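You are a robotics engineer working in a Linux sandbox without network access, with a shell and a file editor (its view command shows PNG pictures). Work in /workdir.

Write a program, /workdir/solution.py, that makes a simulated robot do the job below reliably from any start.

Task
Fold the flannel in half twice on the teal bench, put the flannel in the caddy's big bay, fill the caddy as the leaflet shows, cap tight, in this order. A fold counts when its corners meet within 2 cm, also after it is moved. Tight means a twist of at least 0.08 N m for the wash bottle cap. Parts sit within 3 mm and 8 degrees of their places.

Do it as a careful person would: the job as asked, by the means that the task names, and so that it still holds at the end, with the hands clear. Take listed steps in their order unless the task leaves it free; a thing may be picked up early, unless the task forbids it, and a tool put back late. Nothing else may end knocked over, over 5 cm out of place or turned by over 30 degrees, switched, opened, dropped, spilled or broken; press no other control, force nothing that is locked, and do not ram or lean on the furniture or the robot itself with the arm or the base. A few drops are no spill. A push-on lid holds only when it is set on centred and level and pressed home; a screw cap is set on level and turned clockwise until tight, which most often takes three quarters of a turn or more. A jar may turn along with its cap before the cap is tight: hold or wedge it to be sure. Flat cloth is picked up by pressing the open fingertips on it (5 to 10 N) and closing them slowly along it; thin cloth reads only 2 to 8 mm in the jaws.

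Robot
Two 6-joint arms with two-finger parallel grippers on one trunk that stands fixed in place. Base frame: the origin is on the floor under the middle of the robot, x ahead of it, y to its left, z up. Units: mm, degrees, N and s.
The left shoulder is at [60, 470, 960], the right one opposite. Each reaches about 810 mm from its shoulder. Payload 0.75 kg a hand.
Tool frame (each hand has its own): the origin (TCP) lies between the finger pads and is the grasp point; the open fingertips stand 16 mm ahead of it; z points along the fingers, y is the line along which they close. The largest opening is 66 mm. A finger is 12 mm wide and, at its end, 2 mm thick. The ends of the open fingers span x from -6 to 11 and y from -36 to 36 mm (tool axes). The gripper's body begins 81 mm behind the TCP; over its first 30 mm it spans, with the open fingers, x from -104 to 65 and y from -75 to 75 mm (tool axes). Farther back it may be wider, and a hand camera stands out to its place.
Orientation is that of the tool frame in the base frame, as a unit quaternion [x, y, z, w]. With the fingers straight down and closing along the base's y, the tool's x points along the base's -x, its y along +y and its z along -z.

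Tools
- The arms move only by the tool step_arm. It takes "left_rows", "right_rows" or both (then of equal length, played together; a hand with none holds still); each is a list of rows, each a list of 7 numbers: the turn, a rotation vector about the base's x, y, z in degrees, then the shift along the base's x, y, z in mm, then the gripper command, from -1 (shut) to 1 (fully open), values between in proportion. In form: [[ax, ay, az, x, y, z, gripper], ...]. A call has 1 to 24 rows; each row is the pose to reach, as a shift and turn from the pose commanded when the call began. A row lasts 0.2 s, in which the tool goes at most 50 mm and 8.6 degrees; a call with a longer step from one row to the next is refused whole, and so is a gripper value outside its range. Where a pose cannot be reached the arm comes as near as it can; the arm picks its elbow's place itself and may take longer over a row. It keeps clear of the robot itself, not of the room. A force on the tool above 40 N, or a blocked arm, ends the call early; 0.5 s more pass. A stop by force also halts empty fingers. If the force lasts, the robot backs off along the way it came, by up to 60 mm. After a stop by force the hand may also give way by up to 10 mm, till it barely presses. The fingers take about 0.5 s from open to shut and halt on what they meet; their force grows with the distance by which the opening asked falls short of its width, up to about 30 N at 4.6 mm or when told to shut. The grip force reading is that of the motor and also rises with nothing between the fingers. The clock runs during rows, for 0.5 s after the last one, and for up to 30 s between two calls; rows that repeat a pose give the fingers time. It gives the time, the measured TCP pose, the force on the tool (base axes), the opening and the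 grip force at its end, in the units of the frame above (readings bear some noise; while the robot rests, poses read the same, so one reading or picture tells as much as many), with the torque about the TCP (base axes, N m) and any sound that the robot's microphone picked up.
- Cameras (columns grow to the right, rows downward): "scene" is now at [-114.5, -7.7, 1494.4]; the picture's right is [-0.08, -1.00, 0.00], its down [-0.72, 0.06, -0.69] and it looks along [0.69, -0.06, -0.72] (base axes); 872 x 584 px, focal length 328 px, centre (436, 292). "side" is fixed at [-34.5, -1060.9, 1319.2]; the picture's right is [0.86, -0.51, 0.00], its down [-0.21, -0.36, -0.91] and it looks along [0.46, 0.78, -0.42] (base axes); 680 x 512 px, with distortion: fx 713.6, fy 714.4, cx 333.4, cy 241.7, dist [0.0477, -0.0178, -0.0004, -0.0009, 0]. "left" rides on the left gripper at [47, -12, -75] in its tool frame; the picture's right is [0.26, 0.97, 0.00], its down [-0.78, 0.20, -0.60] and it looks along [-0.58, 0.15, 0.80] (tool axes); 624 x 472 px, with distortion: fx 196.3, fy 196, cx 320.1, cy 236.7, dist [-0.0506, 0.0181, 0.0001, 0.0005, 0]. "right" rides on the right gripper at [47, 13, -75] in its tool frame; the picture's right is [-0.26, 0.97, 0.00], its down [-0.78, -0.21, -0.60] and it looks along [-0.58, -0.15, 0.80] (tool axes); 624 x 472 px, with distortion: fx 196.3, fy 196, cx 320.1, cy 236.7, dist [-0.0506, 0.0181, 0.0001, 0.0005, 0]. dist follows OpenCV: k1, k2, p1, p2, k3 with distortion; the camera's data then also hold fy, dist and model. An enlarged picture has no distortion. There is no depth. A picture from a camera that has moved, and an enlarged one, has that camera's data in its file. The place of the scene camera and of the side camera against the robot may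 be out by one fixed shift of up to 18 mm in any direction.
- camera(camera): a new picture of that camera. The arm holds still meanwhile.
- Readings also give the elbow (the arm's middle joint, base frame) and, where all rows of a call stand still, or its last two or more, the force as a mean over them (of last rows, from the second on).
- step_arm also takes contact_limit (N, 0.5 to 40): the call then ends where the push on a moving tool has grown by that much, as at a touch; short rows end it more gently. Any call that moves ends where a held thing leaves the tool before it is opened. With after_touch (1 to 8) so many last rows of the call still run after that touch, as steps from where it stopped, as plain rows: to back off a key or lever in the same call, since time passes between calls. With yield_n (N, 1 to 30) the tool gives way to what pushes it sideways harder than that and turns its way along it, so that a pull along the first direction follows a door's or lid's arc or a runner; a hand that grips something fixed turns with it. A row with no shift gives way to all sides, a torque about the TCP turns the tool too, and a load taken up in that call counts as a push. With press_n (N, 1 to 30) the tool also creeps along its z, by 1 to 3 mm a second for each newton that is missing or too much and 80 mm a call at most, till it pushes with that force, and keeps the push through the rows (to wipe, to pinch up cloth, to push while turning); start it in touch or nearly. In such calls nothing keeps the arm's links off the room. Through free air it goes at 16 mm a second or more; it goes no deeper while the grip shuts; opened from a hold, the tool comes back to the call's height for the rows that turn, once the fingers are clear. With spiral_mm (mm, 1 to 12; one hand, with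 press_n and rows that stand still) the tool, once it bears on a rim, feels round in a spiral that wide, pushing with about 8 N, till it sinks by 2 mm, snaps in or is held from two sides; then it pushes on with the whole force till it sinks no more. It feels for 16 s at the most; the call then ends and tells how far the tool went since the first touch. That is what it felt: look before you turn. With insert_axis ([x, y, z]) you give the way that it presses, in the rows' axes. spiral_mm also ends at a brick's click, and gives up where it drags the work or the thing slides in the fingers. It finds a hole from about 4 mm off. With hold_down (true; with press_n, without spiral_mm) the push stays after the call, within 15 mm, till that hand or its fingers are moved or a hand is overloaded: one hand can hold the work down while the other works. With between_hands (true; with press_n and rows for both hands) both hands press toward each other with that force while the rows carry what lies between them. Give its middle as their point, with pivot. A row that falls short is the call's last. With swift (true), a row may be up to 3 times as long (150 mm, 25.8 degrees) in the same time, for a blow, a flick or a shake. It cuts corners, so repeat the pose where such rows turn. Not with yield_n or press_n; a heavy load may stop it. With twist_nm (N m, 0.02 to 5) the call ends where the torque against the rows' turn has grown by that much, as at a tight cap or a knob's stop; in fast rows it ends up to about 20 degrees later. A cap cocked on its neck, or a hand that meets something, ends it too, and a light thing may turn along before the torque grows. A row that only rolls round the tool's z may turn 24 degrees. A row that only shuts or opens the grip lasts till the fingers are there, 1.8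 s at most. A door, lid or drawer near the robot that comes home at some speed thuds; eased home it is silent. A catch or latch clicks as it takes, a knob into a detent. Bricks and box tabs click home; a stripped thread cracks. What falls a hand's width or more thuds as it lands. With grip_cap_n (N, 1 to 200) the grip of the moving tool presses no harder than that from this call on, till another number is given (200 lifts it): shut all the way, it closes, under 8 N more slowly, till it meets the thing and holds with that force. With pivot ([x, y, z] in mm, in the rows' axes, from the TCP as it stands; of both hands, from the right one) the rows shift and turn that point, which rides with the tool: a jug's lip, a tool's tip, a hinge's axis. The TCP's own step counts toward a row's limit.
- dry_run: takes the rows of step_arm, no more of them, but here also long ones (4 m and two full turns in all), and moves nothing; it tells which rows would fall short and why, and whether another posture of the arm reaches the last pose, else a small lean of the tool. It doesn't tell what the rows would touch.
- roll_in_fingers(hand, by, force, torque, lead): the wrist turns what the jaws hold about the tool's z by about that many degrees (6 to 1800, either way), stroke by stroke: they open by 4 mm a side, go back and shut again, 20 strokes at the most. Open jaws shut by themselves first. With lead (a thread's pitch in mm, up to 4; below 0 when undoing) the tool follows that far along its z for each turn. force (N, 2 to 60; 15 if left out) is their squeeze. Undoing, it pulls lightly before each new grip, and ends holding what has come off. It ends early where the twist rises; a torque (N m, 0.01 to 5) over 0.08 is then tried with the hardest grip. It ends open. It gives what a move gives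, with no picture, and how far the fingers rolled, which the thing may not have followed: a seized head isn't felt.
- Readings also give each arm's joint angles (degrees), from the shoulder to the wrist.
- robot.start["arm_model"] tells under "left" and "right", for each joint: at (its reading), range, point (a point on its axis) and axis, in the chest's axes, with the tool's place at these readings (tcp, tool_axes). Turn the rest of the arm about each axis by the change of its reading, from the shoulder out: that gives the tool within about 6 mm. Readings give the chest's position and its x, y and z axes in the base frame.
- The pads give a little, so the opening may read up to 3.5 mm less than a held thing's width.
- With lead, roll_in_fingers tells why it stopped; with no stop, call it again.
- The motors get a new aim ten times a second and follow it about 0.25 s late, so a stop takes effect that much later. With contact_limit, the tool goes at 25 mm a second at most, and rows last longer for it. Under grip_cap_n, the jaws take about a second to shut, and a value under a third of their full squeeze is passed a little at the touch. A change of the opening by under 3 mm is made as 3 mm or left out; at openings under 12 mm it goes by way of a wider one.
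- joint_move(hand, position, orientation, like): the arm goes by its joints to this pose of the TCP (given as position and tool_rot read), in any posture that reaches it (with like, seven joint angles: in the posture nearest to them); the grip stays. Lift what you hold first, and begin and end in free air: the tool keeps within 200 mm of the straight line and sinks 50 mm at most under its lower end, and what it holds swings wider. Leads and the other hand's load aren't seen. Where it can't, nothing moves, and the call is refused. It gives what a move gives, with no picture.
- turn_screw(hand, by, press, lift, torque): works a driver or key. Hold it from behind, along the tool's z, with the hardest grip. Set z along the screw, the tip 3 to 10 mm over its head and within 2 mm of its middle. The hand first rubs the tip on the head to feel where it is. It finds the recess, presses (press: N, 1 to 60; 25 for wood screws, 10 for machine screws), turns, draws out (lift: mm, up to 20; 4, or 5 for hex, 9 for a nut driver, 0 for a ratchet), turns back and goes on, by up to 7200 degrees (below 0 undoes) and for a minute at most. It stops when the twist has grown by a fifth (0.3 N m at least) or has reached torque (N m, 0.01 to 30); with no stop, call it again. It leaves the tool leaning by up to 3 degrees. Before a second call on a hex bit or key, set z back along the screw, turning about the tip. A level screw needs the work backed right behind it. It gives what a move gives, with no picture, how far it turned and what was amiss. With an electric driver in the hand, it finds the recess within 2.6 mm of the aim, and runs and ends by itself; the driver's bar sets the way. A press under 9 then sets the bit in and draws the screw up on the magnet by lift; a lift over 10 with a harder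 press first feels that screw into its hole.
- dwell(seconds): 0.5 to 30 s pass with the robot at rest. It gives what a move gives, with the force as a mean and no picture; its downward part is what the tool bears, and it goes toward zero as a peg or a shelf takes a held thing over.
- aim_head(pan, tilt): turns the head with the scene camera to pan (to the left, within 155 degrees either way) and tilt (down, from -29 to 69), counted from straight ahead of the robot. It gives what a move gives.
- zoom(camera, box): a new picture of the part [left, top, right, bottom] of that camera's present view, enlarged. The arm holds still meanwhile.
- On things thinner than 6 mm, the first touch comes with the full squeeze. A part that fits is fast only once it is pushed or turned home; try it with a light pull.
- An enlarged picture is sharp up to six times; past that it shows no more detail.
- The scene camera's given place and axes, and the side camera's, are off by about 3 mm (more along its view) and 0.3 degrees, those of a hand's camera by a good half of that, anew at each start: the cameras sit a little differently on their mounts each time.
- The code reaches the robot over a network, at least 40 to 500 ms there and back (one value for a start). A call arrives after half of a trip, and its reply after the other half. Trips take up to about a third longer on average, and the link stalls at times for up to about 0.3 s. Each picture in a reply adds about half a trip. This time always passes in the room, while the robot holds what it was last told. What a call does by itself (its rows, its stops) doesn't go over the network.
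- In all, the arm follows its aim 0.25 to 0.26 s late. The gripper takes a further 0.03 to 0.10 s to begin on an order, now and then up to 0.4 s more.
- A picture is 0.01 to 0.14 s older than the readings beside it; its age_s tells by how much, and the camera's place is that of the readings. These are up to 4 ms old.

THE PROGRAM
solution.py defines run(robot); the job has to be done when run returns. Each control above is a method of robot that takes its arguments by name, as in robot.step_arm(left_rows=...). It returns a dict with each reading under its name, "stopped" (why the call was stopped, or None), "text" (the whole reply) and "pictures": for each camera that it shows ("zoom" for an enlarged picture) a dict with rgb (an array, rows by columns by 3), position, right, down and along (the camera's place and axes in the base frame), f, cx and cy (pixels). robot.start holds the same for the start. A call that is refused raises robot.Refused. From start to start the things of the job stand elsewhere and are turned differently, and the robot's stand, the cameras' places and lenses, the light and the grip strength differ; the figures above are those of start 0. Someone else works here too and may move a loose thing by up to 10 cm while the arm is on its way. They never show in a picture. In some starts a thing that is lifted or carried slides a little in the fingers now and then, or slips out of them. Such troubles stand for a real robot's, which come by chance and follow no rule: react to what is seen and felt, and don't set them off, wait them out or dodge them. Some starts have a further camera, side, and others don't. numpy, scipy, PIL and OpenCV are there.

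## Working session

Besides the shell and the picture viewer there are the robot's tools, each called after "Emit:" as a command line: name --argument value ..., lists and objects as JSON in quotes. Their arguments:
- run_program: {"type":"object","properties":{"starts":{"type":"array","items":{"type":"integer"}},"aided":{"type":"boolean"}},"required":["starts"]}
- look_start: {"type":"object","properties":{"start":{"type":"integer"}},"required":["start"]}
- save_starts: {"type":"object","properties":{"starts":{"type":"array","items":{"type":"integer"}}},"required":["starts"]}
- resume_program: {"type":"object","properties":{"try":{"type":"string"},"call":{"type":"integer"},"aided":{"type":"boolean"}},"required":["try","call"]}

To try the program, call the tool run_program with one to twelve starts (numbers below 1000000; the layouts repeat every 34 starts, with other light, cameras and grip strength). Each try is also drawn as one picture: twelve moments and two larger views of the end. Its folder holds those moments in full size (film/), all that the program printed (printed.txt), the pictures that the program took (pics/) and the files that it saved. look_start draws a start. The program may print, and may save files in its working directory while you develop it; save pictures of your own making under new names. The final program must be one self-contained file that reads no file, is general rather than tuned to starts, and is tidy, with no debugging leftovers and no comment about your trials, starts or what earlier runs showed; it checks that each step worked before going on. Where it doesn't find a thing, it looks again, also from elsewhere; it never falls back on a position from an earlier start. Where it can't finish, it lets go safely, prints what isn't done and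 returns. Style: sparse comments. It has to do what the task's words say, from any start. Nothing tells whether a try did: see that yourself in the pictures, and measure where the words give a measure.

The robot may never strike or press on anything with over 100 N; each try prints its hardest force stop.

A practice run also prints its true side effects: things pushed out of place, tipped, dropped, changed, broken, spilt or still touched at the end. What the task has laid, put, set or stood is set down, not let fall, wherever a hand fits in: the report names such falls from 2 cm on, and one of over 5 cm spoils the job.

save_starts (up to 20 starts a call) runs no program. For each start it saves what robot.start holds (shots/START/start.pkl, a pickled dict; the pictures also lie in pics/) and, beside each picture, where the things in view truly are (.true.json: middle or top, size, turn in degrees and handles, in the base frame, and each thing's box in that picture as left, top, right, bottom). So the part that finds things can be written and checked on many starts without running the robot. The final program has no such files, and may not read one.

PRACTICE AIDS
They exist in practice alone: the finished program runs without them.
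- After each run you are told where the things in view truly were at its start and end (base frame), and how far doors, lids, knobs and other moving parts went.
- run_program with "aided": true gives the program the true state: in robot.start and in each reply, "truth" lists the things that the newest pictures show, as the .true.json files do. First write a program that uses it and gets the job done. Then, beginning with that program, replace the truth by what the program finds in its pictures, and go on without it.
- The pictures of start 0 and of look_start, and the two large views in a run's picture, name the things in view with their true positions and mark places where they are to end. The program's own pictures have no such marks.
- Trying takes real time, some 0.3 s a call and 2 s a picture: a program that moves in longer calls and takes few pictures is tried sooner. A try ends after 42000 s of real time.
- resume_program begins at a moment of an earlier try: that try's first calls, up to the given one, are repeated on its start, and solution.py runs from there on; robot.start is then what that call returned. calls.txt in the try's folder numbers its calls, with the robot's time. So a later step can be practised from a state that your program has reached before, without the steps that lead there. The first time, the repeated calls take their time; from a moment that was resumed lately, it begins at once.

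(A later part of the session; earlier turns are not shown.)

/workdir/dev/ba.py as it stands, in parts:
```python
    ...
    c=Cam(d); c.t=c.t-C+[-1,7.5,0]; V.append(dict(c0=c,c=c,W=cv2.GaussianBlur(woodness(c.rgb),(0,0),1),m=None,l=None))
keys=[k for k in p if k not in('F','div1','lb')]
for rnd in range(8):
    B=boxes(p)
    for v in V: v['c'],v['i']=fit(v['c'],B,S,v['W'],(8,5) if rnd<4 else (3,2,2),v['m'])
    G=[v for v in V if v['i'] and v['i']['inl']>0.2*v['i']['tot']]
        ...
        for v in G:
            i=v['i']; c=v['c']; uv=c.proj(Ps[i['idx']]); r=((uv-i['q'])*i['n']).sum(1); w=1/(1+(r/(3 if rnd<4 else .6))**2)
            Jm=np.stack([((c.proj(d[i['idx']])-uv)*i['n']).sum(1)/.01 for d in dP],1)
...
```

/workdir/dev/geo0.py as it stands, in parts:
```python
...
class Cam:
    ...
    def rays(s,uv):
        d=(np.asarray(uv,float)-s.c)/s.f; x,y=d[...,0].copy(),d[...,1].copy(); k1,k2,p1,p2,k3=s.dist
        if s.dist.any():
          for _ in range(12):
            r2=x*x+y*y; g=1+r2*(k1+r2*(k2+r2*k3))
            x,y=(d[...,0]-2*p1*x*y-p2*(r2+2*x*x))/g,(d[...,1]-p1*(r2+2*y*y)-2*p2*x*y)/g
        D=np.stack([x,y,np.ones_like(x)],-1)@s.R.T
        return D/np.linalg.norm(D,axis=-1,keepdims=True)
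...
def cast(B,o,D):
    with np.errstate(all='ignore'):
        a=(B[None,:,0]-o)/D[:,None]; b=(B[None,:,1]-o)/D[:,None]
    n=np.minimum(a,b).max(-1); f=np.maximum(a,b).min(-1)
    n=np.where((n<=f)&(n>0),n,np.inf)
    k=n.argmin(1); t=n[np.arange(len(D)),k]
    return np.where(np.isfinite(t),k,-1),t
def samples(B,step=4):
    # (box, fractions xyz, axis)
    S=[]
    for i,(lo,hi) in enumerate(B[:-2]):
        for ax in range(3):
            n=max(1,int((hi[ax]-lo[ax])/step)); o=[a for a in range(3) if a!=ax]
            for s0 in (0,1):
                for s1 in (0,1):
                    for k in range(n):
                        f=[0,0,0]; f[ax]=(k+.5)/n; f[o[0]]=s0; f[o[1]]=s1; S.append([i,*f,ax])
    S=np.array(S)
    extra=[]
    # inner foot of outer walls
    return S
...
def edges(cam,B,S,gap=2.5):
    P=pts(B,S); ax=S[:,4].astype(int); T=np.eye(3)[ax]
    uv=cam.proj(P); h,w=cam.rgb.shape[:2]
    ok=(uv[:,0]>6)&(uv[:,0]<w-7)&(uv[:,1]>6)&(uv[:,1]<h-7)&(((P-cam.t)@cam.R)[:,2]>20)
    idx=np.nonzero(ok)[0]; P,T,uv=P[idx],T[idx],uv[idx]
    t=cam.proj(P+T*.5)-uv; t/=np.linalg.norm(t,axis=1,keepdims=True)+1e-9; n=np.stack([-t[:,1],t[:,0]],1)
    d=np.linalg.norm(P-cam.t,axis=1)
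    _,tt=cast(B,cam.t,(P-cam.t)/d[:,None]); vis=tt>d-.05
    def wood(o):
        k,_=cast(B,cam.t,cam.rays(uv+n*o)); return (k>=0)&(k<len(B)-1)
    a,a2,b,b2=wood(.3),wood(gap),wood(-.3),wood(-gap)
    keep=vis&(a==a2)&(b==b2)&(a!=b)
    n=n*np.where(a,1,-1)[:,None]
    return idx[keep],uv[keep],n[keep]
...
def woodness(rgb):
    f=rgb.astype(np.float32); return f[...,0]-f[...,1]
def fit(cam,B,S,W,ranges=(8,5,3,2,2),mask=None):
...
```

View /workdir/tmp/a.png

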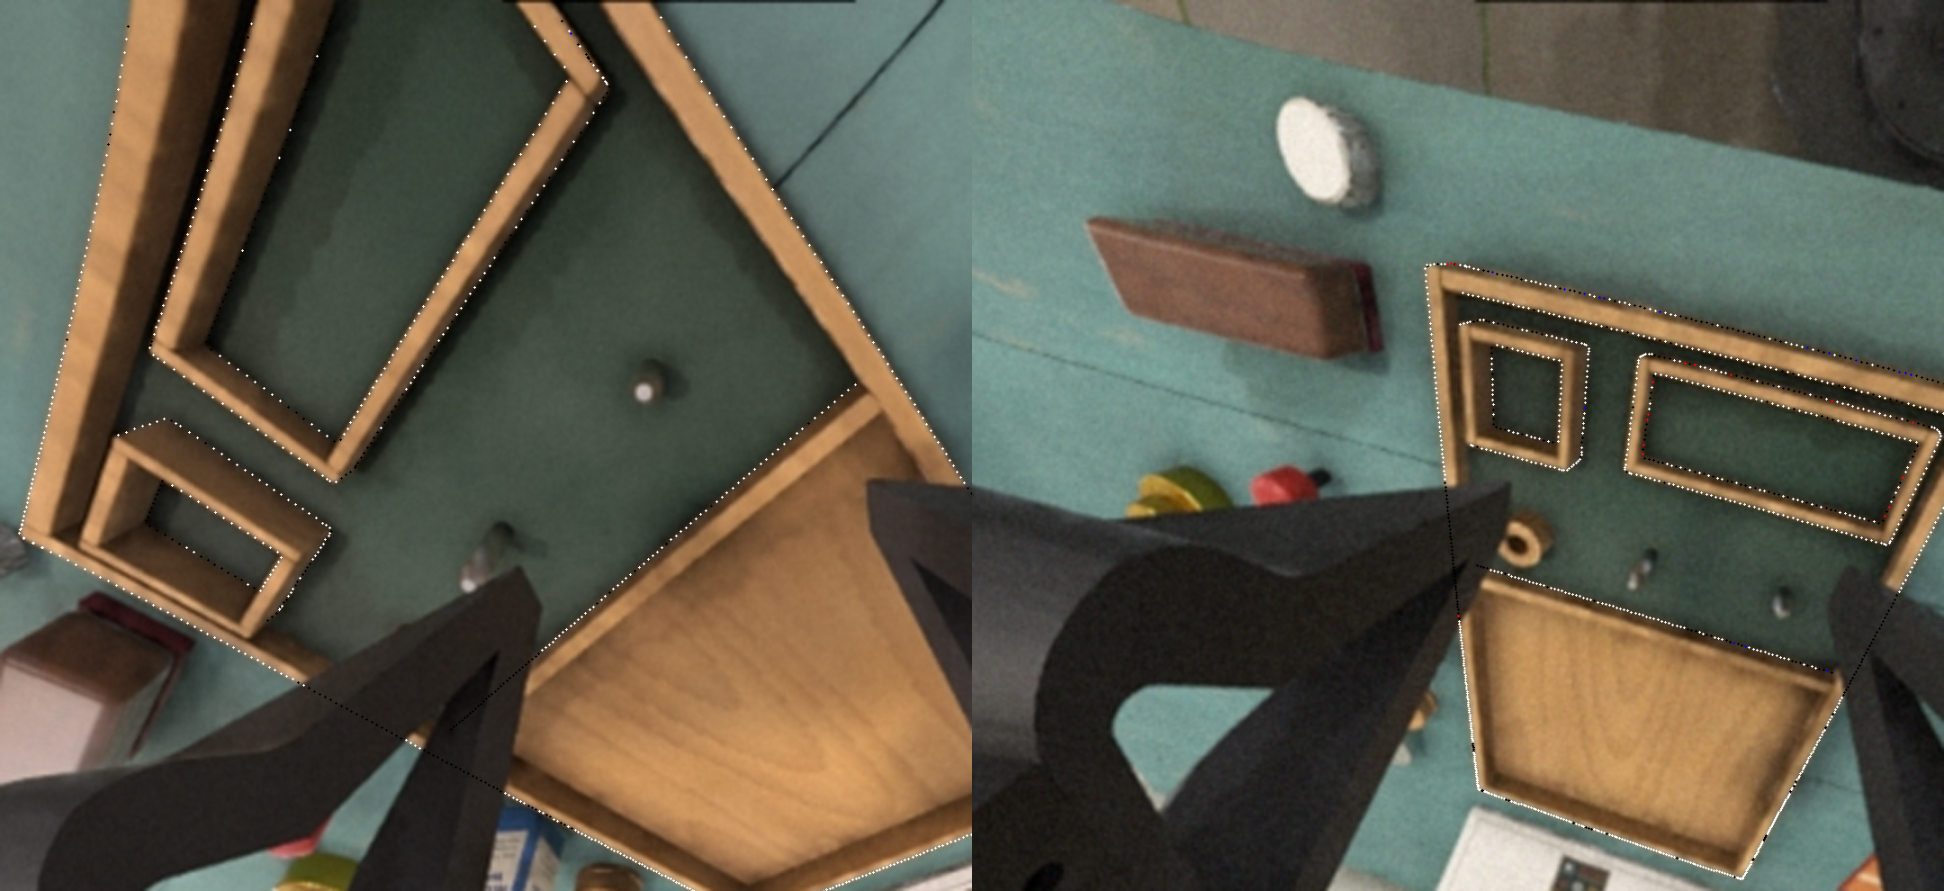

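```bash
cd /workdir/dev && python3 - <<'E'
import re
s=open('geo0.py').read()
s=re.sub(r"P0=.*","P0=dict(H=18,div0=-32,div1=-26,divH=18,lx=-130,ly=36,la=21.7,lb=54.7,lw=4,lH=18,sx=-127,sy=-64,sa=22.5,sw=4,sH=24,F=8.4,wx=159,wy=97,ox=165,oy=103)",s)
s=s.replace("""    def wood(o):
        k,_=cast(B,cam.t,cam.rays(uv+n*o)); return (k>=0)&(k<len(B)-1)
""","""    def wood(o):
        D=cam.rays(uv+n*o); k,t=cast(B,cam.t,D); z=cam.t[2]+D[:,2]*np.where(k>=0,t,0)
        return np.where((k<0)|(k==len(B)-1),0,np.where(k==len(B)-2,-1,1+(z>B[k,1,2]-1e-3)))
""")
s=s.replace("keep=vis&(a==a2)&(b==b2)&(a!=b)","keep=vis&(a==a2)&(b==b2)&(a!=b)&(a>=0)&(b>=0)").replace("np.where(a,1,-1)","np.where(a>b,1,-1)")
s=s.replace("f[...,0]-f[...,1]","f[...,0]-.6*f[...,1]").replace("thr=5","thr=3").replace("gap=2.5","gap=2.0")
s=s.replace("""    extra=[]
""","""    ex=[]
    i=len(B)-1
    for ax in (0,1):
        for s0 in (0,1):
            n=int((B[i,1,ax]-B[i,0,ax])/step)
            if ax==1 and s0==1: continue
            for k in range(n):
                f=[s0,s0,1]; f[ax]=(k+.5)/n; ex.append([i,*f,ax])
    S=np.r_[S,ex]
""")
open('geo0.py','w').write(s)
s=open('ba.py').read()
s=s.replace("if k not in('F','div1','lb')","if k not in('F','ox')").replace("(3 if rnd<4 else .6)","(1.5 if rnd<1 else .5)").replace("(8,5) if rnd<4 else (3,2,2)","(8,5,3,2) if rnd<1 else (3,2,2)").replace("range(8)","range(5)")
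open('ba.py','w').write(s)
E
python3 ba.py | tail -50
```

```text
3 46 
{'H': 17.7, 'div0': -31.94, 'div1': -26.08, 'divH': 17.43, 'lx': -130.07, 'ly': 35.99, 'la': 21.79, 'lb': 54.86, 'lw': 3.9, 'lH': 17.68, 'sx': -127.04, 'sy': -64.18, 'sa': 22.54, 'sw': 3.88, 'sH': 23.59, 'F': 8.4, 'wx': 158.97, 'wy': 97.06, 'ox': 165.0, 'oy': 103.14}
4 46 
{'H': 17.69, 'div0': -31.94, 'div1': -26.08, 'divH': 17.42, 'lx': -130.08, 'ly': 35.99, 'la': 21.79, 'lb': 54.86, 'lw': 3.9, 'lH': 17.67, 'sx': -127.04, 'sy': -64.19, 'sa': 22.54, 'sw': 3.88, 'sH': 23.58, 'F': 8.4, 'wx': 158.97, 'wy': 97.06, 'ox': 165.0, 'oy': 103.13}
[-2.5  5.1 -8.7] [-1.33 -1.97  1.29] 535 665 0.16
[-3.7  5.2 -8.4] [-1.44 -2.33  0.7 ] 684 822 0.11
[-10.3  20.7  -0.1] [-5.52 -1.67  1.29] 189 312 0.14
[-2.5  4.7 -9.1] [-1.5  -1.38  2.07] 296 376 0.11
[-2.5  5.2 -7.2] [-1.39 -2.08  0.57] 404 483 0.08
[ -3.1   4.9 -10.2] [-1.61 -2.04  1.26] 435 558 0.14
[-1.9  5.2 -8.3] [-1.35 -1.98  1.17] 468 593 0.16
[-3.4  4.7 -8.5] [-1.62 -2.27  1.17] 524 671 0.1
[-12.5   4.6  -8.9] [-1.84 -1.85  1.1 ] 310 532 0.08
[ 6.2  4.2 -7.4] [-0.6  -0.86  2.35] 199 288 0.22
[-2.5  6.  -8.6] [-1.75 -1.98  0.31] 309 336 0.09
[-1.8  5.  -9.1] [-1.73 -2.17  0.59] 428 487 0.1
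[-2.3  5.8 -9.1] [-1.69 -2.    0.84] 333 393 0.13
[-3.9  3.1 -8.8] [-1.69 -1.23  1.82] 594 727 0.14
[-2.5  4.8 -7.4] [-1.71 -1.76  1.1 ] 346 406 0.11
[-2.3  5.3 -7.7] [-0.76 -2.05  1.92] 511 711 0.12
[ 0.   4.4 -8.6] [-2.27 -1.17  1.53] 146 151 0.06
[-2.   3.4 -7.3] [-0.89 -1.71  1.79] 530 674 0.11
[-2.4 -7.3 -7. ] [-1.66 -1.65  1.28] 161 362 0.12
[-1.6  5.6 -7.5] [-0.81 -2.47  1.27] 538 689 0.12
[-0.6 10.1 -4.9] [-2.22 -0.81  0.64] 184 258 0.12
[-2.3  3.7 -7.5] [-1.06 -1.42  2.02] 424 556 0.17
[-3.3  1.1 -1.5] [-3.33  0.55 -1.12] 408 652 0.18
[-5.6  2.2 -2.7] [-2.58  2.44 -1.68] 179 298 0.07
[-4.3  2.1 -2.9] [-3.7   0.49 -1.22] 268 449 0.09
[-4.6  1.2 -3.5] [-3.67  1.23 -1.06] 302 445 0.12
[-5.3 -0.1 -1.1] [-3.35  0.54 -0.64] 229 342 0.09
[-1.9  2.2 -0.1] [-2.71  0.11 -0.97] 174 259 0.27
[-5.  -1.   0.6] [-3.21  0.76 -0.59] 289 462 0.11
[-4.5 -0.2  2.5] [-2.93  0.87 -1.33] 535 808 0.12
[-3.8 -0.1 -2.7] [-3.32  0.49 -0.55] 167 275 0.09
[-1.8  0.1  2.6] [-3.26 -0.21  0.09] 496 635 0.12
[-5.3 -1.2  1.5] [-3.4   0.79 -1.04] 176 206 0.11
[-7.  -0.7 -0.2] [-2.03  1.76 -1.85] 618 770 0.09
[-3.1  1.3 -2.1] [-3.51  0.77 -1.21] 372 536 0.17
[-3.3  0.9  0.9] [-3.75 -0.16 -0.51] 466 676 0.13
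[-3.7  1.3 -3.6] [-3.69  0.6  -1.09] 451 728 0.14
[-4.6  1.  -1.5] [-2.86  1.09 -1.33] 330 495 0.13
[-4.2 -0.   1.1] [-3.48  1.   -1.23] 363 455 0.13
[-4.  -0.3  1.8] [-2.92  0.5  -0.81] 529 669 0.13
[-3.4  0.2  1.5] [-4.11  1.07 -0.9 ] 155 204 0.14
[-4.2  0.5  0.2] [-3.36  0.74 -1.41] 273 382 0.12
[-4.2  0.9 -0.1] [-3.36  0.47 -1.28] 364 529 0.13
[-2.7  1.7 -0.9] [-3.38 -0.66 -0.44] 202 302 0.15
[ -8.7 -10.8 -20.3] [ 0.61 -1.23  0.3 ] 257 718 0.15
[-1.8 -5.3 -2.8] [ 0.34 -0.23  0.06] 133 656 0.1
```

```bash
cd /workdir/dev && cat > kin0.py <<'E'
import numpy as np
from scipy.spatial.transform import Rotation as Rot
class Kin:
    def __init__(s,m):
        k=[0,1,3,4,5,6]; s.at=np.radians(m['at'])[k]; s.P=np.array(m['point'])[k]+[0,0,960]; s.A=np.array(m['axis'])[k]
        s.A/=np.linalg.norm(s.A,axis=1,keepdims=True); s.p=np.array(m['tcp'])+[0,0,960]; u,_,v=np.linalg.svd(np.array(m['tool_axes']).T); s.R=u@v
    def fk(s,q):
        R=np.eye(3); t=np.zeros(3); P=[];A=[]
        for j in range(6):
            p=R@s.P[j]+t; a=R@s.A[j]; P.append(p);A.append(a)
            Q=Rot.from_rotvec(a*(q[j]-s.at[j])).as_matrix(); R=Q@R; t=Q@(t-p)+p
        p=R@s.p+t; P=np.array(P);A=np.array(A)
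        return p,R@s.R,np.r_[np.cross(A,p-P).T,A.T],P,A
    def ik(s,p,R,q):
        for _ in range(8):
            p0,R0,J,_,_=s.fk(q); q=q+np.linalg.solve(J,np.r_[p-p0,Rot.from_matrix(R@R0.T).as_rotvec()])
        return q
E
cat > em.py <<'E'
import sys,pickle,json; sys.path.insert(0,'..')
from geo0 import *; from kin0 import *
np.set_printoptions(linewidth=200,suppress=True,precision=2)
LOG=pickle.load(open('../runs/005_start9/log.pkl','rb')); st=LOG[0]['r']
L=[l for l in LOG if l['kind']=='pic']
p,V=pickle.load(open('ba.pkl','rb')); C=np.array([435,-120,740.])
for l,v in zip(L,V):
    sd=l['side']; K=Kin(st['arm_model'][sd]); r=l['last']
    q=np.radians(r[sd+'_joint angles'])[[0,1,3,4,5,6]]
    p0,R0,J,P,A=K.fk(q); pr=np.array(r[sd+'_position']); Rr=Rot.from_quat(r[sd+'_tool_rot']).as_matrix()
    qc=K.ik(l['p'],l['R'],q); qr=K.ik(pr,Rr,q)
    dR=v[2]@v[0].T; pt=dR@(pr-C-v[1])+v[3]+C
    dq=np.linalg.solve(J,np.r_[pt-pr,Rot.from_matrix(dR).as_rotvec()])
    F=np.r_[r[sd+'_wrist_force'],np.array(r[sd+'_wrist_torque'])*1000]
    print(sd[0],'G' if v[4][0]>.66*v[4][1] else ' ','q',np.degrees(q).round(0),'dq',np.degrees(dq),'dp',(pt-pr).round(1),'c-q',np.degrees(qc-qr).round(2),'tau',(J.T@F/1000).round(2), (p0-pr).round(1) if 0 else '')
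    if l is L[0] or l is L[22]: print(Rr.T@(v[1]+C-pr), Rr.T@v[0], p0-pr)
E
python3 em.py
```

```text
r G q [50. 43. 70.  0. 68. 80.] dq [ 1.13  1.16 -0.83 -2.54 -0.56  0.83] dp [ 0.9  4.1 -6.7] c-q [ 0.29  0.09 -0.64  0.07 -0.69  0.76] tau [-0.19  0.68  2.43 -0.15  1.64 -0.08] 
[ 47.01  12.7  -75.56] [[-0.25 -0.78 -0.58]
 [ 0.97 -0.21 -0.15]
 [-0.   -0.6   0.8 ]] [-0.32  0.32  0.06]
r G q [ 51.  56.  41.  -4. 111.  24.] dq [ 1.17  0.84 -0.34 -2.32 -0.77  0.9 ] dp [-0.2  3.5 -6.6] c-q [ 0.46 -0.7   0.83 -0.19 -1.22 -0.12] tau [-0.4   1.29  2.57 -0.03  1.99  0.08] 
r   q [36. 16. 93. -0. 72. 43.] dq [ 4.76  1.44 -2.79 -5.58  3.28  5.34] dp [-7.6 14.6  3.4] c-q [-0.29 -1.59  1.16  0.09 -1.44  0.23] tau [-0.16  0.27 -1.95 -0.15 -1.46 -0.06] 
r G q [ 32.   9. 124.   8.  32.  39.] dq [ 1.67  1.25  0.08 -3.03 -1.82  1.53] dp [-0.6  4.9 -7.6] c-q [-0.52 -0.54  0.64  0.94 -1.52 -1.39] tau [ 0.08  0.58 -1.42  0.15 -0.86  0.08] 
r G q [52. 38. 58.  0. 86.  0.] dq [ 1.2   0.74 -0.08 -2.48 -0.87  0.88] dp [-0.   3.8 -6.5] c-q [ 0.27 -0.73  0.8  -0.14 -1.41 -0.1 ] tau [0.38 1.32 3.03 0.22 2.1  0.09] 
r G q [52. 35. 76. 15. 76. 81.] dq [ 1.2   1.2  -0.81 -2.64 -0.6   0.76] dp [ 0.6  2.9 -8.8] c-q [ 0.2  -1.66  0.91  0.2  -1.41  0.04] tau [-0.33  0.12 -1.25  0.01 -1.13 -0.07] 
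r G q [48. 44. 67.  0. 70. 92.] dq [ 1.06  1.15 -0.89 -2.53 -0.56  0.81] dp [ 1.5  4.  -6.4] c-q [-0.06  0.01 -0.31 -0.08 -1.2   0.63] tau [-0.35  0.8   2.47 -0.12  1.77 -0.08] 
r G q [51. 28. 81.  6. 93. 18.] dq [ 1.45  0.79 -0.05 -2.49 -1.04  1.08] dp [ 0.1  2.7 -7.5] c-q [ 0.5  -1.6   1.11  0.03 -1.21 -0.34] tau [-0.24  0.15 -2.17  0.03 -1.81  0.07] 
r   q [42. 21. 87.  0. 74. 70.] dq [ 2.24 -0.65  2.35 -2.66 -1.85  1.97] dp [-9.4  2.9 -6.6] c-q [-0.35 -1.78  1.3   0.01 -1.59  0.56] tau [ 0.36  0.07 -2.19  0.11 -1.59 -0.12] 
r G q [ 40.  24. 103. -32.  52.  -3.] dq [ 0.39  1.58 -0.78 -1.79 -1.43 -0.31] dp [ 6.5  5.9 -6.7] c-q [-0.31 -0.25  0.77 -0.92 -1.24  0.84] tau [ 0.21 -0.45 -0.81  0.02 -0.32  0.1 ] 
r G q [43. 47. 43. -0. 91. 27.] dq [ 1.22  0.7   0.02 -2.61 -0.96  0.93] dp [ 0.2  3.9 -6.9] c-q [ 0.33 -0.96  1.1   0.07 -1.45  0.81] tau [ 0.16  0.62  1.28 -0.01  1.09 -0.09] 
r G q [ 45.  47.  49.  -5. 102.  56.] dq [ 1.14  0.85 -0.24 -2.51 -0.82  0.9 ] dp [ 1.3  3.2 -6.5] c-q [ 0.39 -2.03  1.01  0.07 -1.41  0.6 ] tau [-0.05  0.73  0.53  0.07  0.05 -0.08] 
r G q [46. 54. 48. -0. 79. 74.] dq [ 1.16  1.33 -1.26 -2.65 -0.25  0.89] dp [ 0.8  4.2 -6.8] c-q [ 0.45 -0.69  0.85  0.2  -1.63  0.85] tau [-0.57  0.98  2.48 -0.28  2.06 -0.08] 
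r G q [ 34.  32.  97.  31.  60. -28.] dq [ 1.34  0.79  0.12 -2.1  -1.33  0.31] dp [-3.9  1.6 -9.9] c-q [-0.18 -1.1   0.31  0.3  -0.56 -0.4 ] tau [-0.77  0.53 -1.87  0.12 -1.61  0.04] 
r G q [ 39.  42.  66.   0.  73. -19.] dq [ 1.25  0.59  0.36 -2.54 -1.26  0.94] dp [-0.7  3.2 -7.3] c-q [ 0.34 -0.32  0.25 -0.13 -1.3   0.27] tau [-0.36  0.19  1.89 -0.11  1.52 -0.05] 
r G q [ 62.  31.  94. -13.  58.  96.] dq [ 1.2   1.33 -0.84 -2.69 -0.6   0.95] dp [ 1.4  6.1 -5.5] c-q [ 0.2  -1.15  0.62 -0.08 -1.12  0.76] tau [-0.13  0.55 -1.3  -0.17 -1.16 -0.06] 
r G q [29. 20. 97.  0. 65. 78.] dq [ 1.27  1.17 -0.49 -2.82 -0.6   1.03] dp [ 2.8  2.  -6.4] c-q [-0.01 -1.26  0.02 -0.05 -1.21  0.11] tau [-0.15  1.58  0.98 -0.05 -0.11  0.04] 
r G q [ 51.  15. 110.   3.  49.  -1.] dq [ 1.35  0.88  0.16 -2.37 -1.44  0.86] dp [-1.1  3.7 -6.6] c-q [ 0.43 -0.48  0.56  0.1  -1.41 -0.28] tau [-0.32 -0.64 -1.55 -0.04 -0.69  0.07] 
r   q [ 39.  42.  71.   0.  68. -25.] dq [ 0.21 -0.82  3.03 -2.54 -2.46 -0.06] dp [-1.  -8.9 -7.1] c-q [-0.09 -0.02 -0.14 -0.16 -1.09  0.04] tau [-0.05  1.16  2.9   0.09  1.81  0.07] 
r G q [ 65.  46.  63. -19.  88.  82.] dq [ 1.11  1.39 -1.21 -2.53 -0.24  0.79] dp [ 1.6  6.1 -4.4] c-q [ 0.35 -0.18  0.02 -0.27 -0.85  1.15] tau [-0.92  0.87  2.54  0.1   1.78 -0.12] 
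r G q [41. 41. 73. -0. 69. 39.] dq [ 1.45  2.   -2.95 -2.33  1.81  1.74] dp [ 0.6  7.7 -3.7] c-q [ 0.14 -1.08  0.11  0.19 -1.13 -0.09] tau [-0.1   0.94  0.51 -0.01  0.06  0.07] 
r G q [ 42.  24. 106.   6.  39. -29.] dq [ 1.28  0.89  0.25 -2.31 -1.53  0.65] dp [-2.5  3.7 -7.5] c-q [ 0.21 -0.94  0.47  0.3  -1.36 -0.31] tau [-0.48 -0.24 -2.12 -0.02 -1.15  0.06] 
l   q [54. 52. 52.  0. 77.  5.] dq [-0.22 -2.11  4.1   2.45 -4.35 -1.96] dp [-4.6 -4.1 -0.2] c-q [ 0.24 -0.02 -0.06 -0.07 -1.21 -0.03] tau [-0.22  1.62  3.25  0.    2.34  0.09] 
[ 47.58 -12.16 -75.47] [[ 0.26 -0.78 -0.58]
 [ 0.97  0.21  0.15]
 [-0.   -0.6   0.8 ]] [0.48 0.1  0.4 ]
l   q [ 67.  38.  75. -24.  79.  25.] dq [-0.02 -1.54  2.75  2.62 -3.57 -1.55] dp [-8.6 -2.6 -5. ] c-q [ 0.09 -1.04  0.43 -0.46 -0.98  1.13] tau [ 0.78  0.3  -2.33 -0.08 -2.15 -0.07] 
l   q [59. 44. 57. -0. 80. -2.] dq [-0.14 -2.58  4.89  2.35 -5.22 -1.82] dp [-5.8 -3.5 -0.8] c-q [-0.15  0.03  0.24  0.12 -1.51 -0.05] tau [0.07 0.87 2.81 0.   2.15 0.06] 
l G q [56. 50. 57. -5. 91.  3.] dq [-0.09 -1.96  3.78  2.55 -4.36 -1.61] dp [-6.6 -4.7 -3.5] c-q [-0.15  0.13  0.86 -0.32 -1.5   0.99] tau [-0.17 -0.28  0.56 -0.06  0.63 -0.1 ] 
l G q [58. 35. 82.  0. 65. 39.] dq [ 0.01 -1.3   2.58  2.46 -3.83 -1.73] dp [-6.1 -5.1 -1.3] c-q [ 0.2  -0.82  0.34  0.07 -1.31  0.5 ] tau [-0.25 -0.03 -2.29 -0.19 -1.67 -0.09] 
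l G q [ 50.  32.  83. -10.  41.  62.] dq [-0.55 -1.02  2.29  2.81 -3.59 -2.32] dp [-2.  -1.6 -0.1] c-q [-0.12 -1.04 -0.45 -0.59 -1.27  1.02] tau [-0.5   1.71  0.92 -0.08  0.23 -0.05] 
l   q [60. 33. 87. -0. 61. 60.] dq [ 0.01 -1.03  1.98  2.6  -3.34 -1.85] dp [-5.9 -5.7 -0.6] c-q [ 0.19  0.64  0.35  0.1  -1.6  -0.15] tau [-0.21 -0.75  0.12 -0.02  0.34  0.08] 
l G q [67. 49. 48.  0. 72. 63.] dq [-0.03 -1.76  3.26  2.32 -3.83 -1.68] dp [-5.8 -5.1  2.1] c-q [ 0.26 -0.44  0.81 -0.08 -1.97  0.45] tau [-0.29  1.47  3.03 -0.1   2.31 -0.01] 
l   q [58. 35. 85.  0. 62. 19.] dq [-0.12 -1.04  2.29  2.46 -3.79 -1.92] dp [-4.6 -5.  -1.9] c-q [-0.14 -1.    0.72 -0.32 -1.54  0.24] tau [-0.07  0.04 -2.17  0.07 -1.55  0.11] 
l G q [56. 36. 85. 18. 53. 71.] dq [-0.19 -1.04  2.04  2.95 -3.35 -2.58] dp [-1.5 -4.7  2.3] c-q [-0.36  0.09  0.75  0.98 -1.88 -0.37] tau [ 0.06 -0.61 -0.82 -0.04 -0.32 -0.11] 
l G q [59. 42. 66.  0. 74. 97.] dq [-0.03 -1.32  2.62  2.5  -3.81 -1.81] dp [-5.6 -6.3 -1.1] c-q [ 0.38  0.3  -0.26 -0.1  -1.23  0.62] tau [-0.21  0.88  2.55 -0.07  1.76 -0.05] 
l G q [ 71.  50.  50. -22.  74.  73.] dq [ 0.13 -1.39  2.71  2.24 -3.27 -0.98] dp [-8.3 -4.9 -2.7] c-q [ 0.12  0.04 -0.06 -0.33 -1.29  0.37] tau [-0.63  1.31  3.    0.38  2.43  0.11] 
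l G q [58. 55. 47.  0. 80. -4.] dq [-0.24 -2.57  5.01  2.52 -5.01 -1.96] dp [-4.9 -4.  -0.2] c-q [-0.18 -0.31  0.54 -0.12 -1.71  0.14] tau [-0.48  0.87  2.51 -0.16  2.15  0.1 ] 
l G q [50. 31. 72. 16. 78. 46.] dq [-0.26 -1.61  2.9   2.58 -3.76 -2.4 ] dp [-3.1 -4.9  1.2] c-q [-0.21 -1.37  1.15  0.29 -1.87  0.09] tau [ 0.15  0.68 -0.65  0.09 -0.89 -0.1 ] 
l   q [ 62.  52.  52.   0.  78. -15.] dq [-0.12 -2.58  5.12  2.28 -5.52 -1.77] dp [-5.4 -3.9 -1. ] c-q [ 0.22  0.18 -0.31 -0.2  -1.16  0.03] tau [-0.26  0.65  2.14 -0.02  1.82  0.11] 
l G q [ 61.  50.  59. -11.  68.  16.] dq [-0.09 -1.79  3.5   2.3  -4.01 -1.46] dp [-6.5 -3.6 -1.2] c-q [-0.16 -1.3   0.26 -0.41 -0.99  1.18] tau [ 0.74 -0.46 -2.83 -0.   -2.34 -0.1 ] 
l G q [58. 50. 53. -0. 81. 65.] dq [-0.18 -1.77  3.43  2.64 -4.11 -1.96] dp [-5.2 -5.6 -0.7] c-q [-0.29 -1.63  0.47  0.14 -1.5   0.48] tau [ 0.09  0.66 -0.63 -0.01 -0.98 -0.04] 
l G q [63. 42. 63.  4. 63. 41.] dq [-0.02 -1.42  2.54  2.27 -3.39 -1.68] dp [-4.9 -4.6  2.5] c-q [ 0.37 -1.57  0.86  0.02 -1.56 -0.1 ] tau [-0.32 -0.46 -3.05  0.01 -2.38  0.07] 
l G q [55. 44. 68. -0. 70. 92.] dq [-0.47 -1.42  2.98  3.39 -4.35 -2.6 ] dp [-4.3 -5.8 -1.7] c-q [-0.22  0.19  0.02  0.14 -1.48  0.82] tau [ 0.23  0.53  2.17  0.01  1.54 -0.1 ] 
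l G q [53. 51. 50. -3. 80. 47.] dq [-0.21 -2.05  3.98  2.59 -4.26 -1.88] dp [-5.  -5.  -0.9] c-q [-0.26 -0.02  0.08 -0.19 -1.51  0.17] tau [0.21 0.63 2.17 0.17 1.9  0.08] 
l G q [53. 51. 49.  0. 81. 32.] dq [-0.16 -2.32  4.43  2.43 -4.49 -1.86] dp [-5.  -4.6 -0.1] c-q [-0.26  0.06  0.02 -0.11 -1.23  0.1 ] tau [-0.07  0.59  1.8  -0.01  1.56  0.07] 
l G q [42. 49. 61. 11. 69. 15.] dq [-0.36 -1.9   3.84  2.58 -4.32 -2.48] dp [-2.  -3.2  0.8] c-q [ 0.15 -1.17  0.21  0.24 -1.24 -0.32] tau [-0.45 -0.21 -2.64  0.02 -2.21  0.05] 
```

```bash
cd /workdir/dev && cat > em2.py <<'E'
import sys,pickle,json; sys.path.insert(0,'..')
from geo0 import *; from kin0 import *
np.set_printoptions(linewidth=200,suppress=True,precision=2)
LOG=pickle.load(open('../runs/005_start9/log.pkl','rb')); st=LOG[0]['r']
L=[l for l in LOG if l['kind']=='pic']
p,V=pickle.load(open('ba.pkl','rb')); C=np.array([435,-120,740.])
def skew(v): return np.array([[0,-v[2],v[1]],[v[2],0,-v[0]],[-v[1],v[0],0]])
for side in('right','left'):
  rows=[]
  for k,(l,v) in enumerate(zip(L,V)):
    sd=l['side']
    if sd!=side or v[4][0]<.58*v[4][1] or k in(2,8,9,18,20): continue
    K=Kin(st['arm_model'][sd]); r=l['last']
    q=np.radians(r[sd+'_joint angles'])[[0,1,3,4,5,6]]
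    p0,R0,J,P,A=K.fk(q); pr=np.array(r[sd+'_position']); Rr=Rot.from_quat(r[sd+'_tool_rot']).as_matrix()
    dR=v[2]@v[0].T; pt=dR@(pr-C-v[1])+v[3]+C
    e=np.r_[pt-pr,Rot.from_matrix(dR).as_rotvec()]
    F=np.r_[r[sd+'_wrist_force'],np.array(r[sd+'_wrist_torque'])*1000]
    # gravity torque
    cm=[(P[1]+P[2])/2,(P[2]+P[4])/2,P[4]+(p0-P[4])*.45]; m=[.9,.8,.9]
    g=np.array([sum(A[j]@np.cross(c-P[j],[0,0,-9.8*mm])/1000 for c,mm,first in zip(cm,m,(1,3,5)) if j<=first) for j in range(6)])
    Jm=np.zeros((6,6)); Jm[:3,:3]=Rr; Jm[3:,3:]=Rr; Jm[:3,3:]=-skew(pr-C-v[1]).T@Rr*-1*0+(-skew(pr-C-v[1]))@Rr
    Jb=np.eye(6); Jb[:3,3:]=-skew(pr-P[1])
    rows.append(dict(e=e,J=J,Jm=Jm,g=g,q=q,Jb=Jb,tau=J.T@F/1000,dq=K.ik(l['p'],l['R'],q)-K.ik(pr,Rr,q)))
  W=np.array([1/.4]*3+[1/np.radians(.1)]*3)
  d=np.radians(1)
  def blocks(r): return dict(off=r['J']*2*d,mount=r['Jm']*([1.5]*3+[.2*d]*3),grav=r['J']*r['g']*.3*d,base=r['Jb']*([2]*3+[.3*d]*3),gain=r['J']*(r['q']-rows[0]['q'])*.005,back=r['J']*np.tanh((r['dq']-np.mean([x['dq'] for x in rows],0))/(.2*d))*.2*d)
  for names in(['off'],['off','mount'],['off','mount','grav'],['off','mount','back'],['off','mount','base'],['off','mount','gain'],['off','mount','grav','back'],['off','mount','grav','base','gain','back']):
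    A=np.concatenate([np.concatenate([blocks(r)[n] for n in names],1)*W[:,None] for r in rows]); b=np.concatenate([r['e']*W for r in rows])
    w=np.ones(len(b))
    for _ in range(5):
        x=np.linalg.solve(A.T@(A*w[:,None])+np.eye(A.shape[1]),A.T@(b*w)); res=b-A@x; w=1/(1+(res/2)**2)
    res=res.reshape(-1,6)/W; res[:,3:]/=d
    print(side,len(rows),names,'mad',1.48*np.median(abs(res),0),'rms',res.std(0)); print('     ',x.reshape(-1,6).round(2).tolist())
E
python3 em2.py
```

```text
right 17 ['off'] mad [1.93 0.87 0.74 0.13 0.07 0.07] rms [1.28 0.61 1.06 0.17 0.11 0.09]
      [[0.61, 0.46, -0.18, -1.28, -0.4, 0.44]]
right 17 ['off', 'mount'] mad [0.34 0.22 0.71 0.1  0.06 0.09] rms [0.53 0.45 0.95 0.12 0.09 0.08]
      [[0.53, 0.33, -0.13, -1.26, -0.3, 0.36], [0.23, 1.27, 1.41, 0.12, -0.5, -0.09]]
right 17 ['off', 'mount', 'grav'] mad [0.3  0.26 0.34 0.1  0.07 0.09] rms [0.51 0.41 0.53 0.12 0.12 0.08]
      [[0.53, 0.68, -0.34, -1.25, -0.3, 0.36], [0.26, 1.27, 1.26, 0.14, -0.56, -0.1], [0.0, -0.26, 0.37, 0.52, -0.05, 0.0]]
right 17 ['off', 'mount', 'back'] mad [0.42 0.21 0.4  0.12 0.08 0.07] rms [0.53 0.38 0.96 0.12 0.08 0.06]
      [[0.53, 0.35, -0.14, -1.25, -0.3, 0.36], [0.24, 1.22, 1.32, 0.19, -0.6, -0.09], [-0.08, -0.26, -0.27, -0.15, -0.39, 0.28]]
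right 17 ['off', 'mount', 'base'] mad [0.17 0.18 0.35 0.09 0.05 0.03] rms [0.26 0.24 0.39 0.09 0.08 0.03]
      [[0.39, -0.06, -0.07, -1.31, -0.1, 0.26], [0.23, 1.02, 0.47, 0.11, -0.79, -0.07], [-0.53, 1.32, -2.6, -0.5, 1.0, 0.05]]
right 17 ['off', 'mount', 'gain'] mad [0.21 0.55 0.36 0.11 0.08 0.09] rms [0.44 0.49 0.54 0.11 0.09 0.07]
      [[0.53, 0.36, -0.17, -1.25, -0.3, 0.37], [0.24, 1.21, 1.32, 0.07, -0.68, -0.09], [-0.0, -0.68, 0.51, -0.38, 0.75, 0.15]]
right 17 ['off', 'mount', 'grav', 'back'] mad [0.34 0.32 0.34 0.08 0.08 0.08] rms [0.46 0.4  0.55 0.12 0.11 0.07]
      [[0.53, 0.7, -0.31, -1.24, -0.34, 0.36], [0.24, 1.26, 1.05, 0.18, -0.68, -0.1], [0.0, -0.27, 0.36, 0.4, -0.46, 0.0], [-0.14, -0.03, -0.07, 0.02, -0.22, 0.33]]
right 17 ['off', 'mount', 'grav', 'base', 'gain', 'back'] mad [0.18 0.14 0.22 0.09 0.04 0.03] rms [0.2  0.23 0.32 0.08 0.08 0.03]
      [[0.39, 0.27, -0.19, -1.32, -0.17, 0.26], [0.19, 1.07, 0.53, 0.11, -0.86, -0.08], [0.0, -0.09, 0.06, 0.09, 0.4, 0.0], [-0.81, 1.07, -1.71, -0.12, 0.78, 0.05], [0.09, 0.09, 0.5, -0.06, 0.9, 0.01], [-0.01, 0.0, 0.06, 0.02, 0.03, 0.15]]
left 22 ['off'] mad [0.78 2.46 0.44 0.17 0.15 0.1 ] rms [1.13 1.85 0.65 0.22 0.19 0.24]
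      [[-0.05, -0.75, 1.44, 1.24, -1.9, -0.92]]
left 22 ['off', 'mount'] mad [1.16 1.58 0.6  0.15 0.13 0.08] rms [1.15 1.4  0.62 0.21 0.18 0.17]
      [[-0.16, -0.71, 1.19, 1.29, -1.68, -1.02], [1.5, -0.29, 1.33, -0.35, -0.33, 0.1]]
left 22 ['off', 'mount', 'grav'] mad [0.81 1.32 0.6  0.11 0.12 0.09] rms [1.09 1.14 0.8  0.2  0.19 0.16]
      [[-0.14, -0.64, 0.41, 1.26, -1.7, -1.0], [1.33, -0.41, 1.45, -0.19, -0.01, 0.11], [0.0, -0.08, 1.51, 1.14, 0.38, 0.0]]
left 22 ['off', 'mount', 'back'] mad [1.07 1.57 0.64 0.15 0.11 0.11] rms [1.14 1.17 0.65 0.23 0.18 0.17]
      [[-0.14, -0.67, 1.19, 1.26, -1.74, -1.0], [1.47, -0.15, 0.74, -0.23, 0.02, 0.08], [0.13, -0.07, -0.54, -0.28, -0.22, 0.28]]
left 22 ['off', 'mount', 'base'] mad [0.2  0.27 0.44 0.11 0.12 0.04] rms [0.59 0.31 0.53 0.18 0.14 0.06]
      [[-0.31, -0.13, 0.14, 1.15, -1.26, -1.15], [0.9, -0.56, -0.6, -1.15, 0.18, 0.15], [-3.17, 1.64, -1.74, -0.93, 0.76, 0.05]]
left 22 ['off', 'mount', 'gain'] mad [0.6  0.96 1.   0.1  0.12 0.07] rms [0.73 1.02 0.79 0.19 0.19 0.2 ]
      [[-0.17, -0.83, 1.36, 1.28, -1.73, -1.0], [1.27, -0.44, 1.68, -0.38, -0.08, 0.12], [1.65, -1.1, -1.98, -0.94, -0.75, -0.22]]
left 22 ['off', 'mount', 'grav', 'back'] mad [0.86 1.42 0.81 0.14 0.09 0.11] rms [1.09 1.   0.76 0.22 0.19 0.16]
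      [[-0.14, -0.58, 0.56, 1.24, -1.72, -0.99], [1.35, -0.29, 1.01, -0.13, 0.16, 0.1], [0.0, -0.11, 1.21, 0.73, 0.26, 0.0], [0.14, 0.01, -0.45, -0.18, -0.19, 0.26]]
left 22 ['off', 'mount', 'grav', 'base', 'gain', 'back'] mad [0.3  0.32 0.36 0.1  0.11 0.04] rms [0.59 0.25 0.46 0.18 0.13 0.07]
      [[-0.31, 0.15, -0.04, 1.14, -1.31, -1.13], [0.91, -0.56, -0.0, -1.1, 0.37, 0.15], [0.0, -0.19, 0.54, 0.28, 0.57, 0.0], [-3.03, 1.45, -1.29, -1.4, 0.39, 0.06], [0.58, 0.04, -0.2, -0.38, -0.18, -0.12], [0.02, 0.02, -0.13, -0.06, 0.01, 0.03]]
```

```bash
cd /workdir && ls -la --time-style=full-iso runs/005_start9 | head -12
cat dev/kin0.py > solution.py; cat >> solution.py <<'E'
import pickle,time
np.set_printoptions(linewidth=200,suppress=True,precision=2)
DOWN=np.diag([-1.,1.,-1.])
class Arm:
    def __init__(s,robot,side):
        s.robot=robot; s.side=side; s.r=robot.start; s.K=Kin(s.r['arm_model'][side])
        s.p=np.array(s.r[side+'_position']); s.R=DOWN.copy(); s.g=1
    def rows(s,P,Rs,**kw):
        rows=[[*np.degrees(Rot.from_matrix(R@s.R.T).as_rotvec()),*(p-s.p),s.g] for p,R in zip(P,Rs)]
        s.r=s.robot.step_arm(**{s.side+'_rows':[[float(x) for x in r] for r in rows]},**kw)
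        s.p=np.array(P[-1],float); s.R=Rs[-1]
        if s.r['stopped']: print('STOP',s.r['stopped'], s.r['text'][:400])
        return s.r
    def go(s,p,R,hold=1,**kw):
        p=np.array(p,float); rv=Rot.from_matrix(R@s.R.T).as_rotvec()
        n=int(max(1,np.ceil(np.linalg.norm(p-s.p)/40),np.ceil(np.degrees(np.linalg.norm(rv))/8)))
        P=[s.p+(p-s.p)*min(1,(i+1)/n) for i in range(n+hold)]; Rs=[Rot.from_rotvec(rv*min(1,(i+1)/n)).as_matrix()@s.R for i in range(n+hold)]
        for i in range(0,len(P),24): s.rows(P[i:i+24],Rs[i:i+24],**kw)
    def q(s):
        q=np.radians(s.r[s.side+'_joint angles'])[[0,1,3,4,5,6]]
        return s.K.ik(np.array(s.r[s.side+'_position']),Rot.from_quat(s.r[s.side+'_tool_rot']).as_matrix(),q)
    def show(s,tag=''):
        r=s.r; R=Rot.from_quat(r[s.side+'_tool_rot']).as_matrix()
        print(tag,'t',r['clock'],'p',r[s.side+'_position'],'err',np.round(np.array(r[s.side+'_position'])-s.p,1),np.round(np.degrees(Rot.from_matrix(R@s.R.T).as_rotvec()),1),'F',r[s.side+'_wrist_force'],r[s.side+'_wrist_torque'],'w',r[s.side+'_width'],r[s.side+'_grasp_force'])
def run(robot):
    t0=time.time()
    A=Arm(robot,'right')
    A.go([400,-150,900],DOWN); A.show()
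    qc=A.K.ik(A.p,A.R,A.q()); q0=A.q(); qc0=qc.copy()
    st=np.radians([.1,.2,.2,.15,.15,.2])
    for k,sg in enumerate([1]*12+[-1]*16+[1]*14):
        qc=qc+sg*st; p,R,*_=A.K.fk(qc); A.rows([p],[R])
        print(k,'cmd',np.degrees(qc-qc0),'q',np.degrees(A.q()-q0),'F',A.r['right_wrist_force'],A.r['right_wrist_torque'])
    for k in range(3):
        A.r=robot.dwell(seconds=2*(k+1)); print('dwell',np.degrees(A.q()-q0)); A.show()
    print('wall',time.time()-t0)
    A.go([450,-560,900],DOWN); A.go([450,-560,790],DOWN); A.show()
    for k in range(22):
        A.go(A.p-[0,0,3],DOWN,hold=0); A.show('down')
    for k in range(8):
        A.go(A.p+[0,0,8],DOWN,hold=0); A.show('up')
    A.go([450,-560,790],DOWN); A.show()
    A.go([450,-560,720],DOWN,contact_limit=4); A.show('contact'); print(A.r['text'])
    A.go(A.p,DOWN); A.show('still')
    A.go(A.p+[0,0,40],DOWN); A.show('up40')
    A.go(A.p+[0,0,-30],DOWN); A.show('down30')
    A.rows([A.p]*10,[A.R]*10,press_n=7); A.show('press'); print(A.r['text'])
    A.go(A.p,DOWN); A.show('still')
    A.go(A.p+[0,0,40],DOWN); A.show('up40')
    for g in(0.5,0,-.5,-.9,-1,-.8,1):
        A.g=g; A.go(A.p,DOWN,hold=0); A.show(g)
    print('wall',time.time()-t0)
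E
```

```text
total 43800
drwxr-xr-x 4 agent agent     4096 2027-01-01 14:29:24.502242343 +0000 .
drwxr-xr-x 5 agent agent     4096 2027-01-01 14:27:10.442237443 +0000 ..
-rw-r--r-- 1 agent agent     1656 1970-01-01 00:00:00.000000000 +0000 calls.txt
drwxr-xr-x 2 agent agent     4096 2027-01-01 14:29:24.490242343 +0000 film
-rw-r--r-- 1 agent agent  1295381 1970-01-01 00:00:00.000000000 +0000 film.png
-rw-r--r-- 1 agent agent 43517100 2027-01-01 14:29:17.526242088 +0000 log.pkl
drwxr-xr-x 2 agent agent     4096 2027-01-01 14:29:14.843696122 +0000 pics
-rw-r--r-- 1 agent agent     5579 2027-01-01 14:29:13.958241958 +0000 printed.txt
-rw-r--r-- 1 agent agent     2692 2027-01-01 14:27:10.450570527 +0000 solution.py
```

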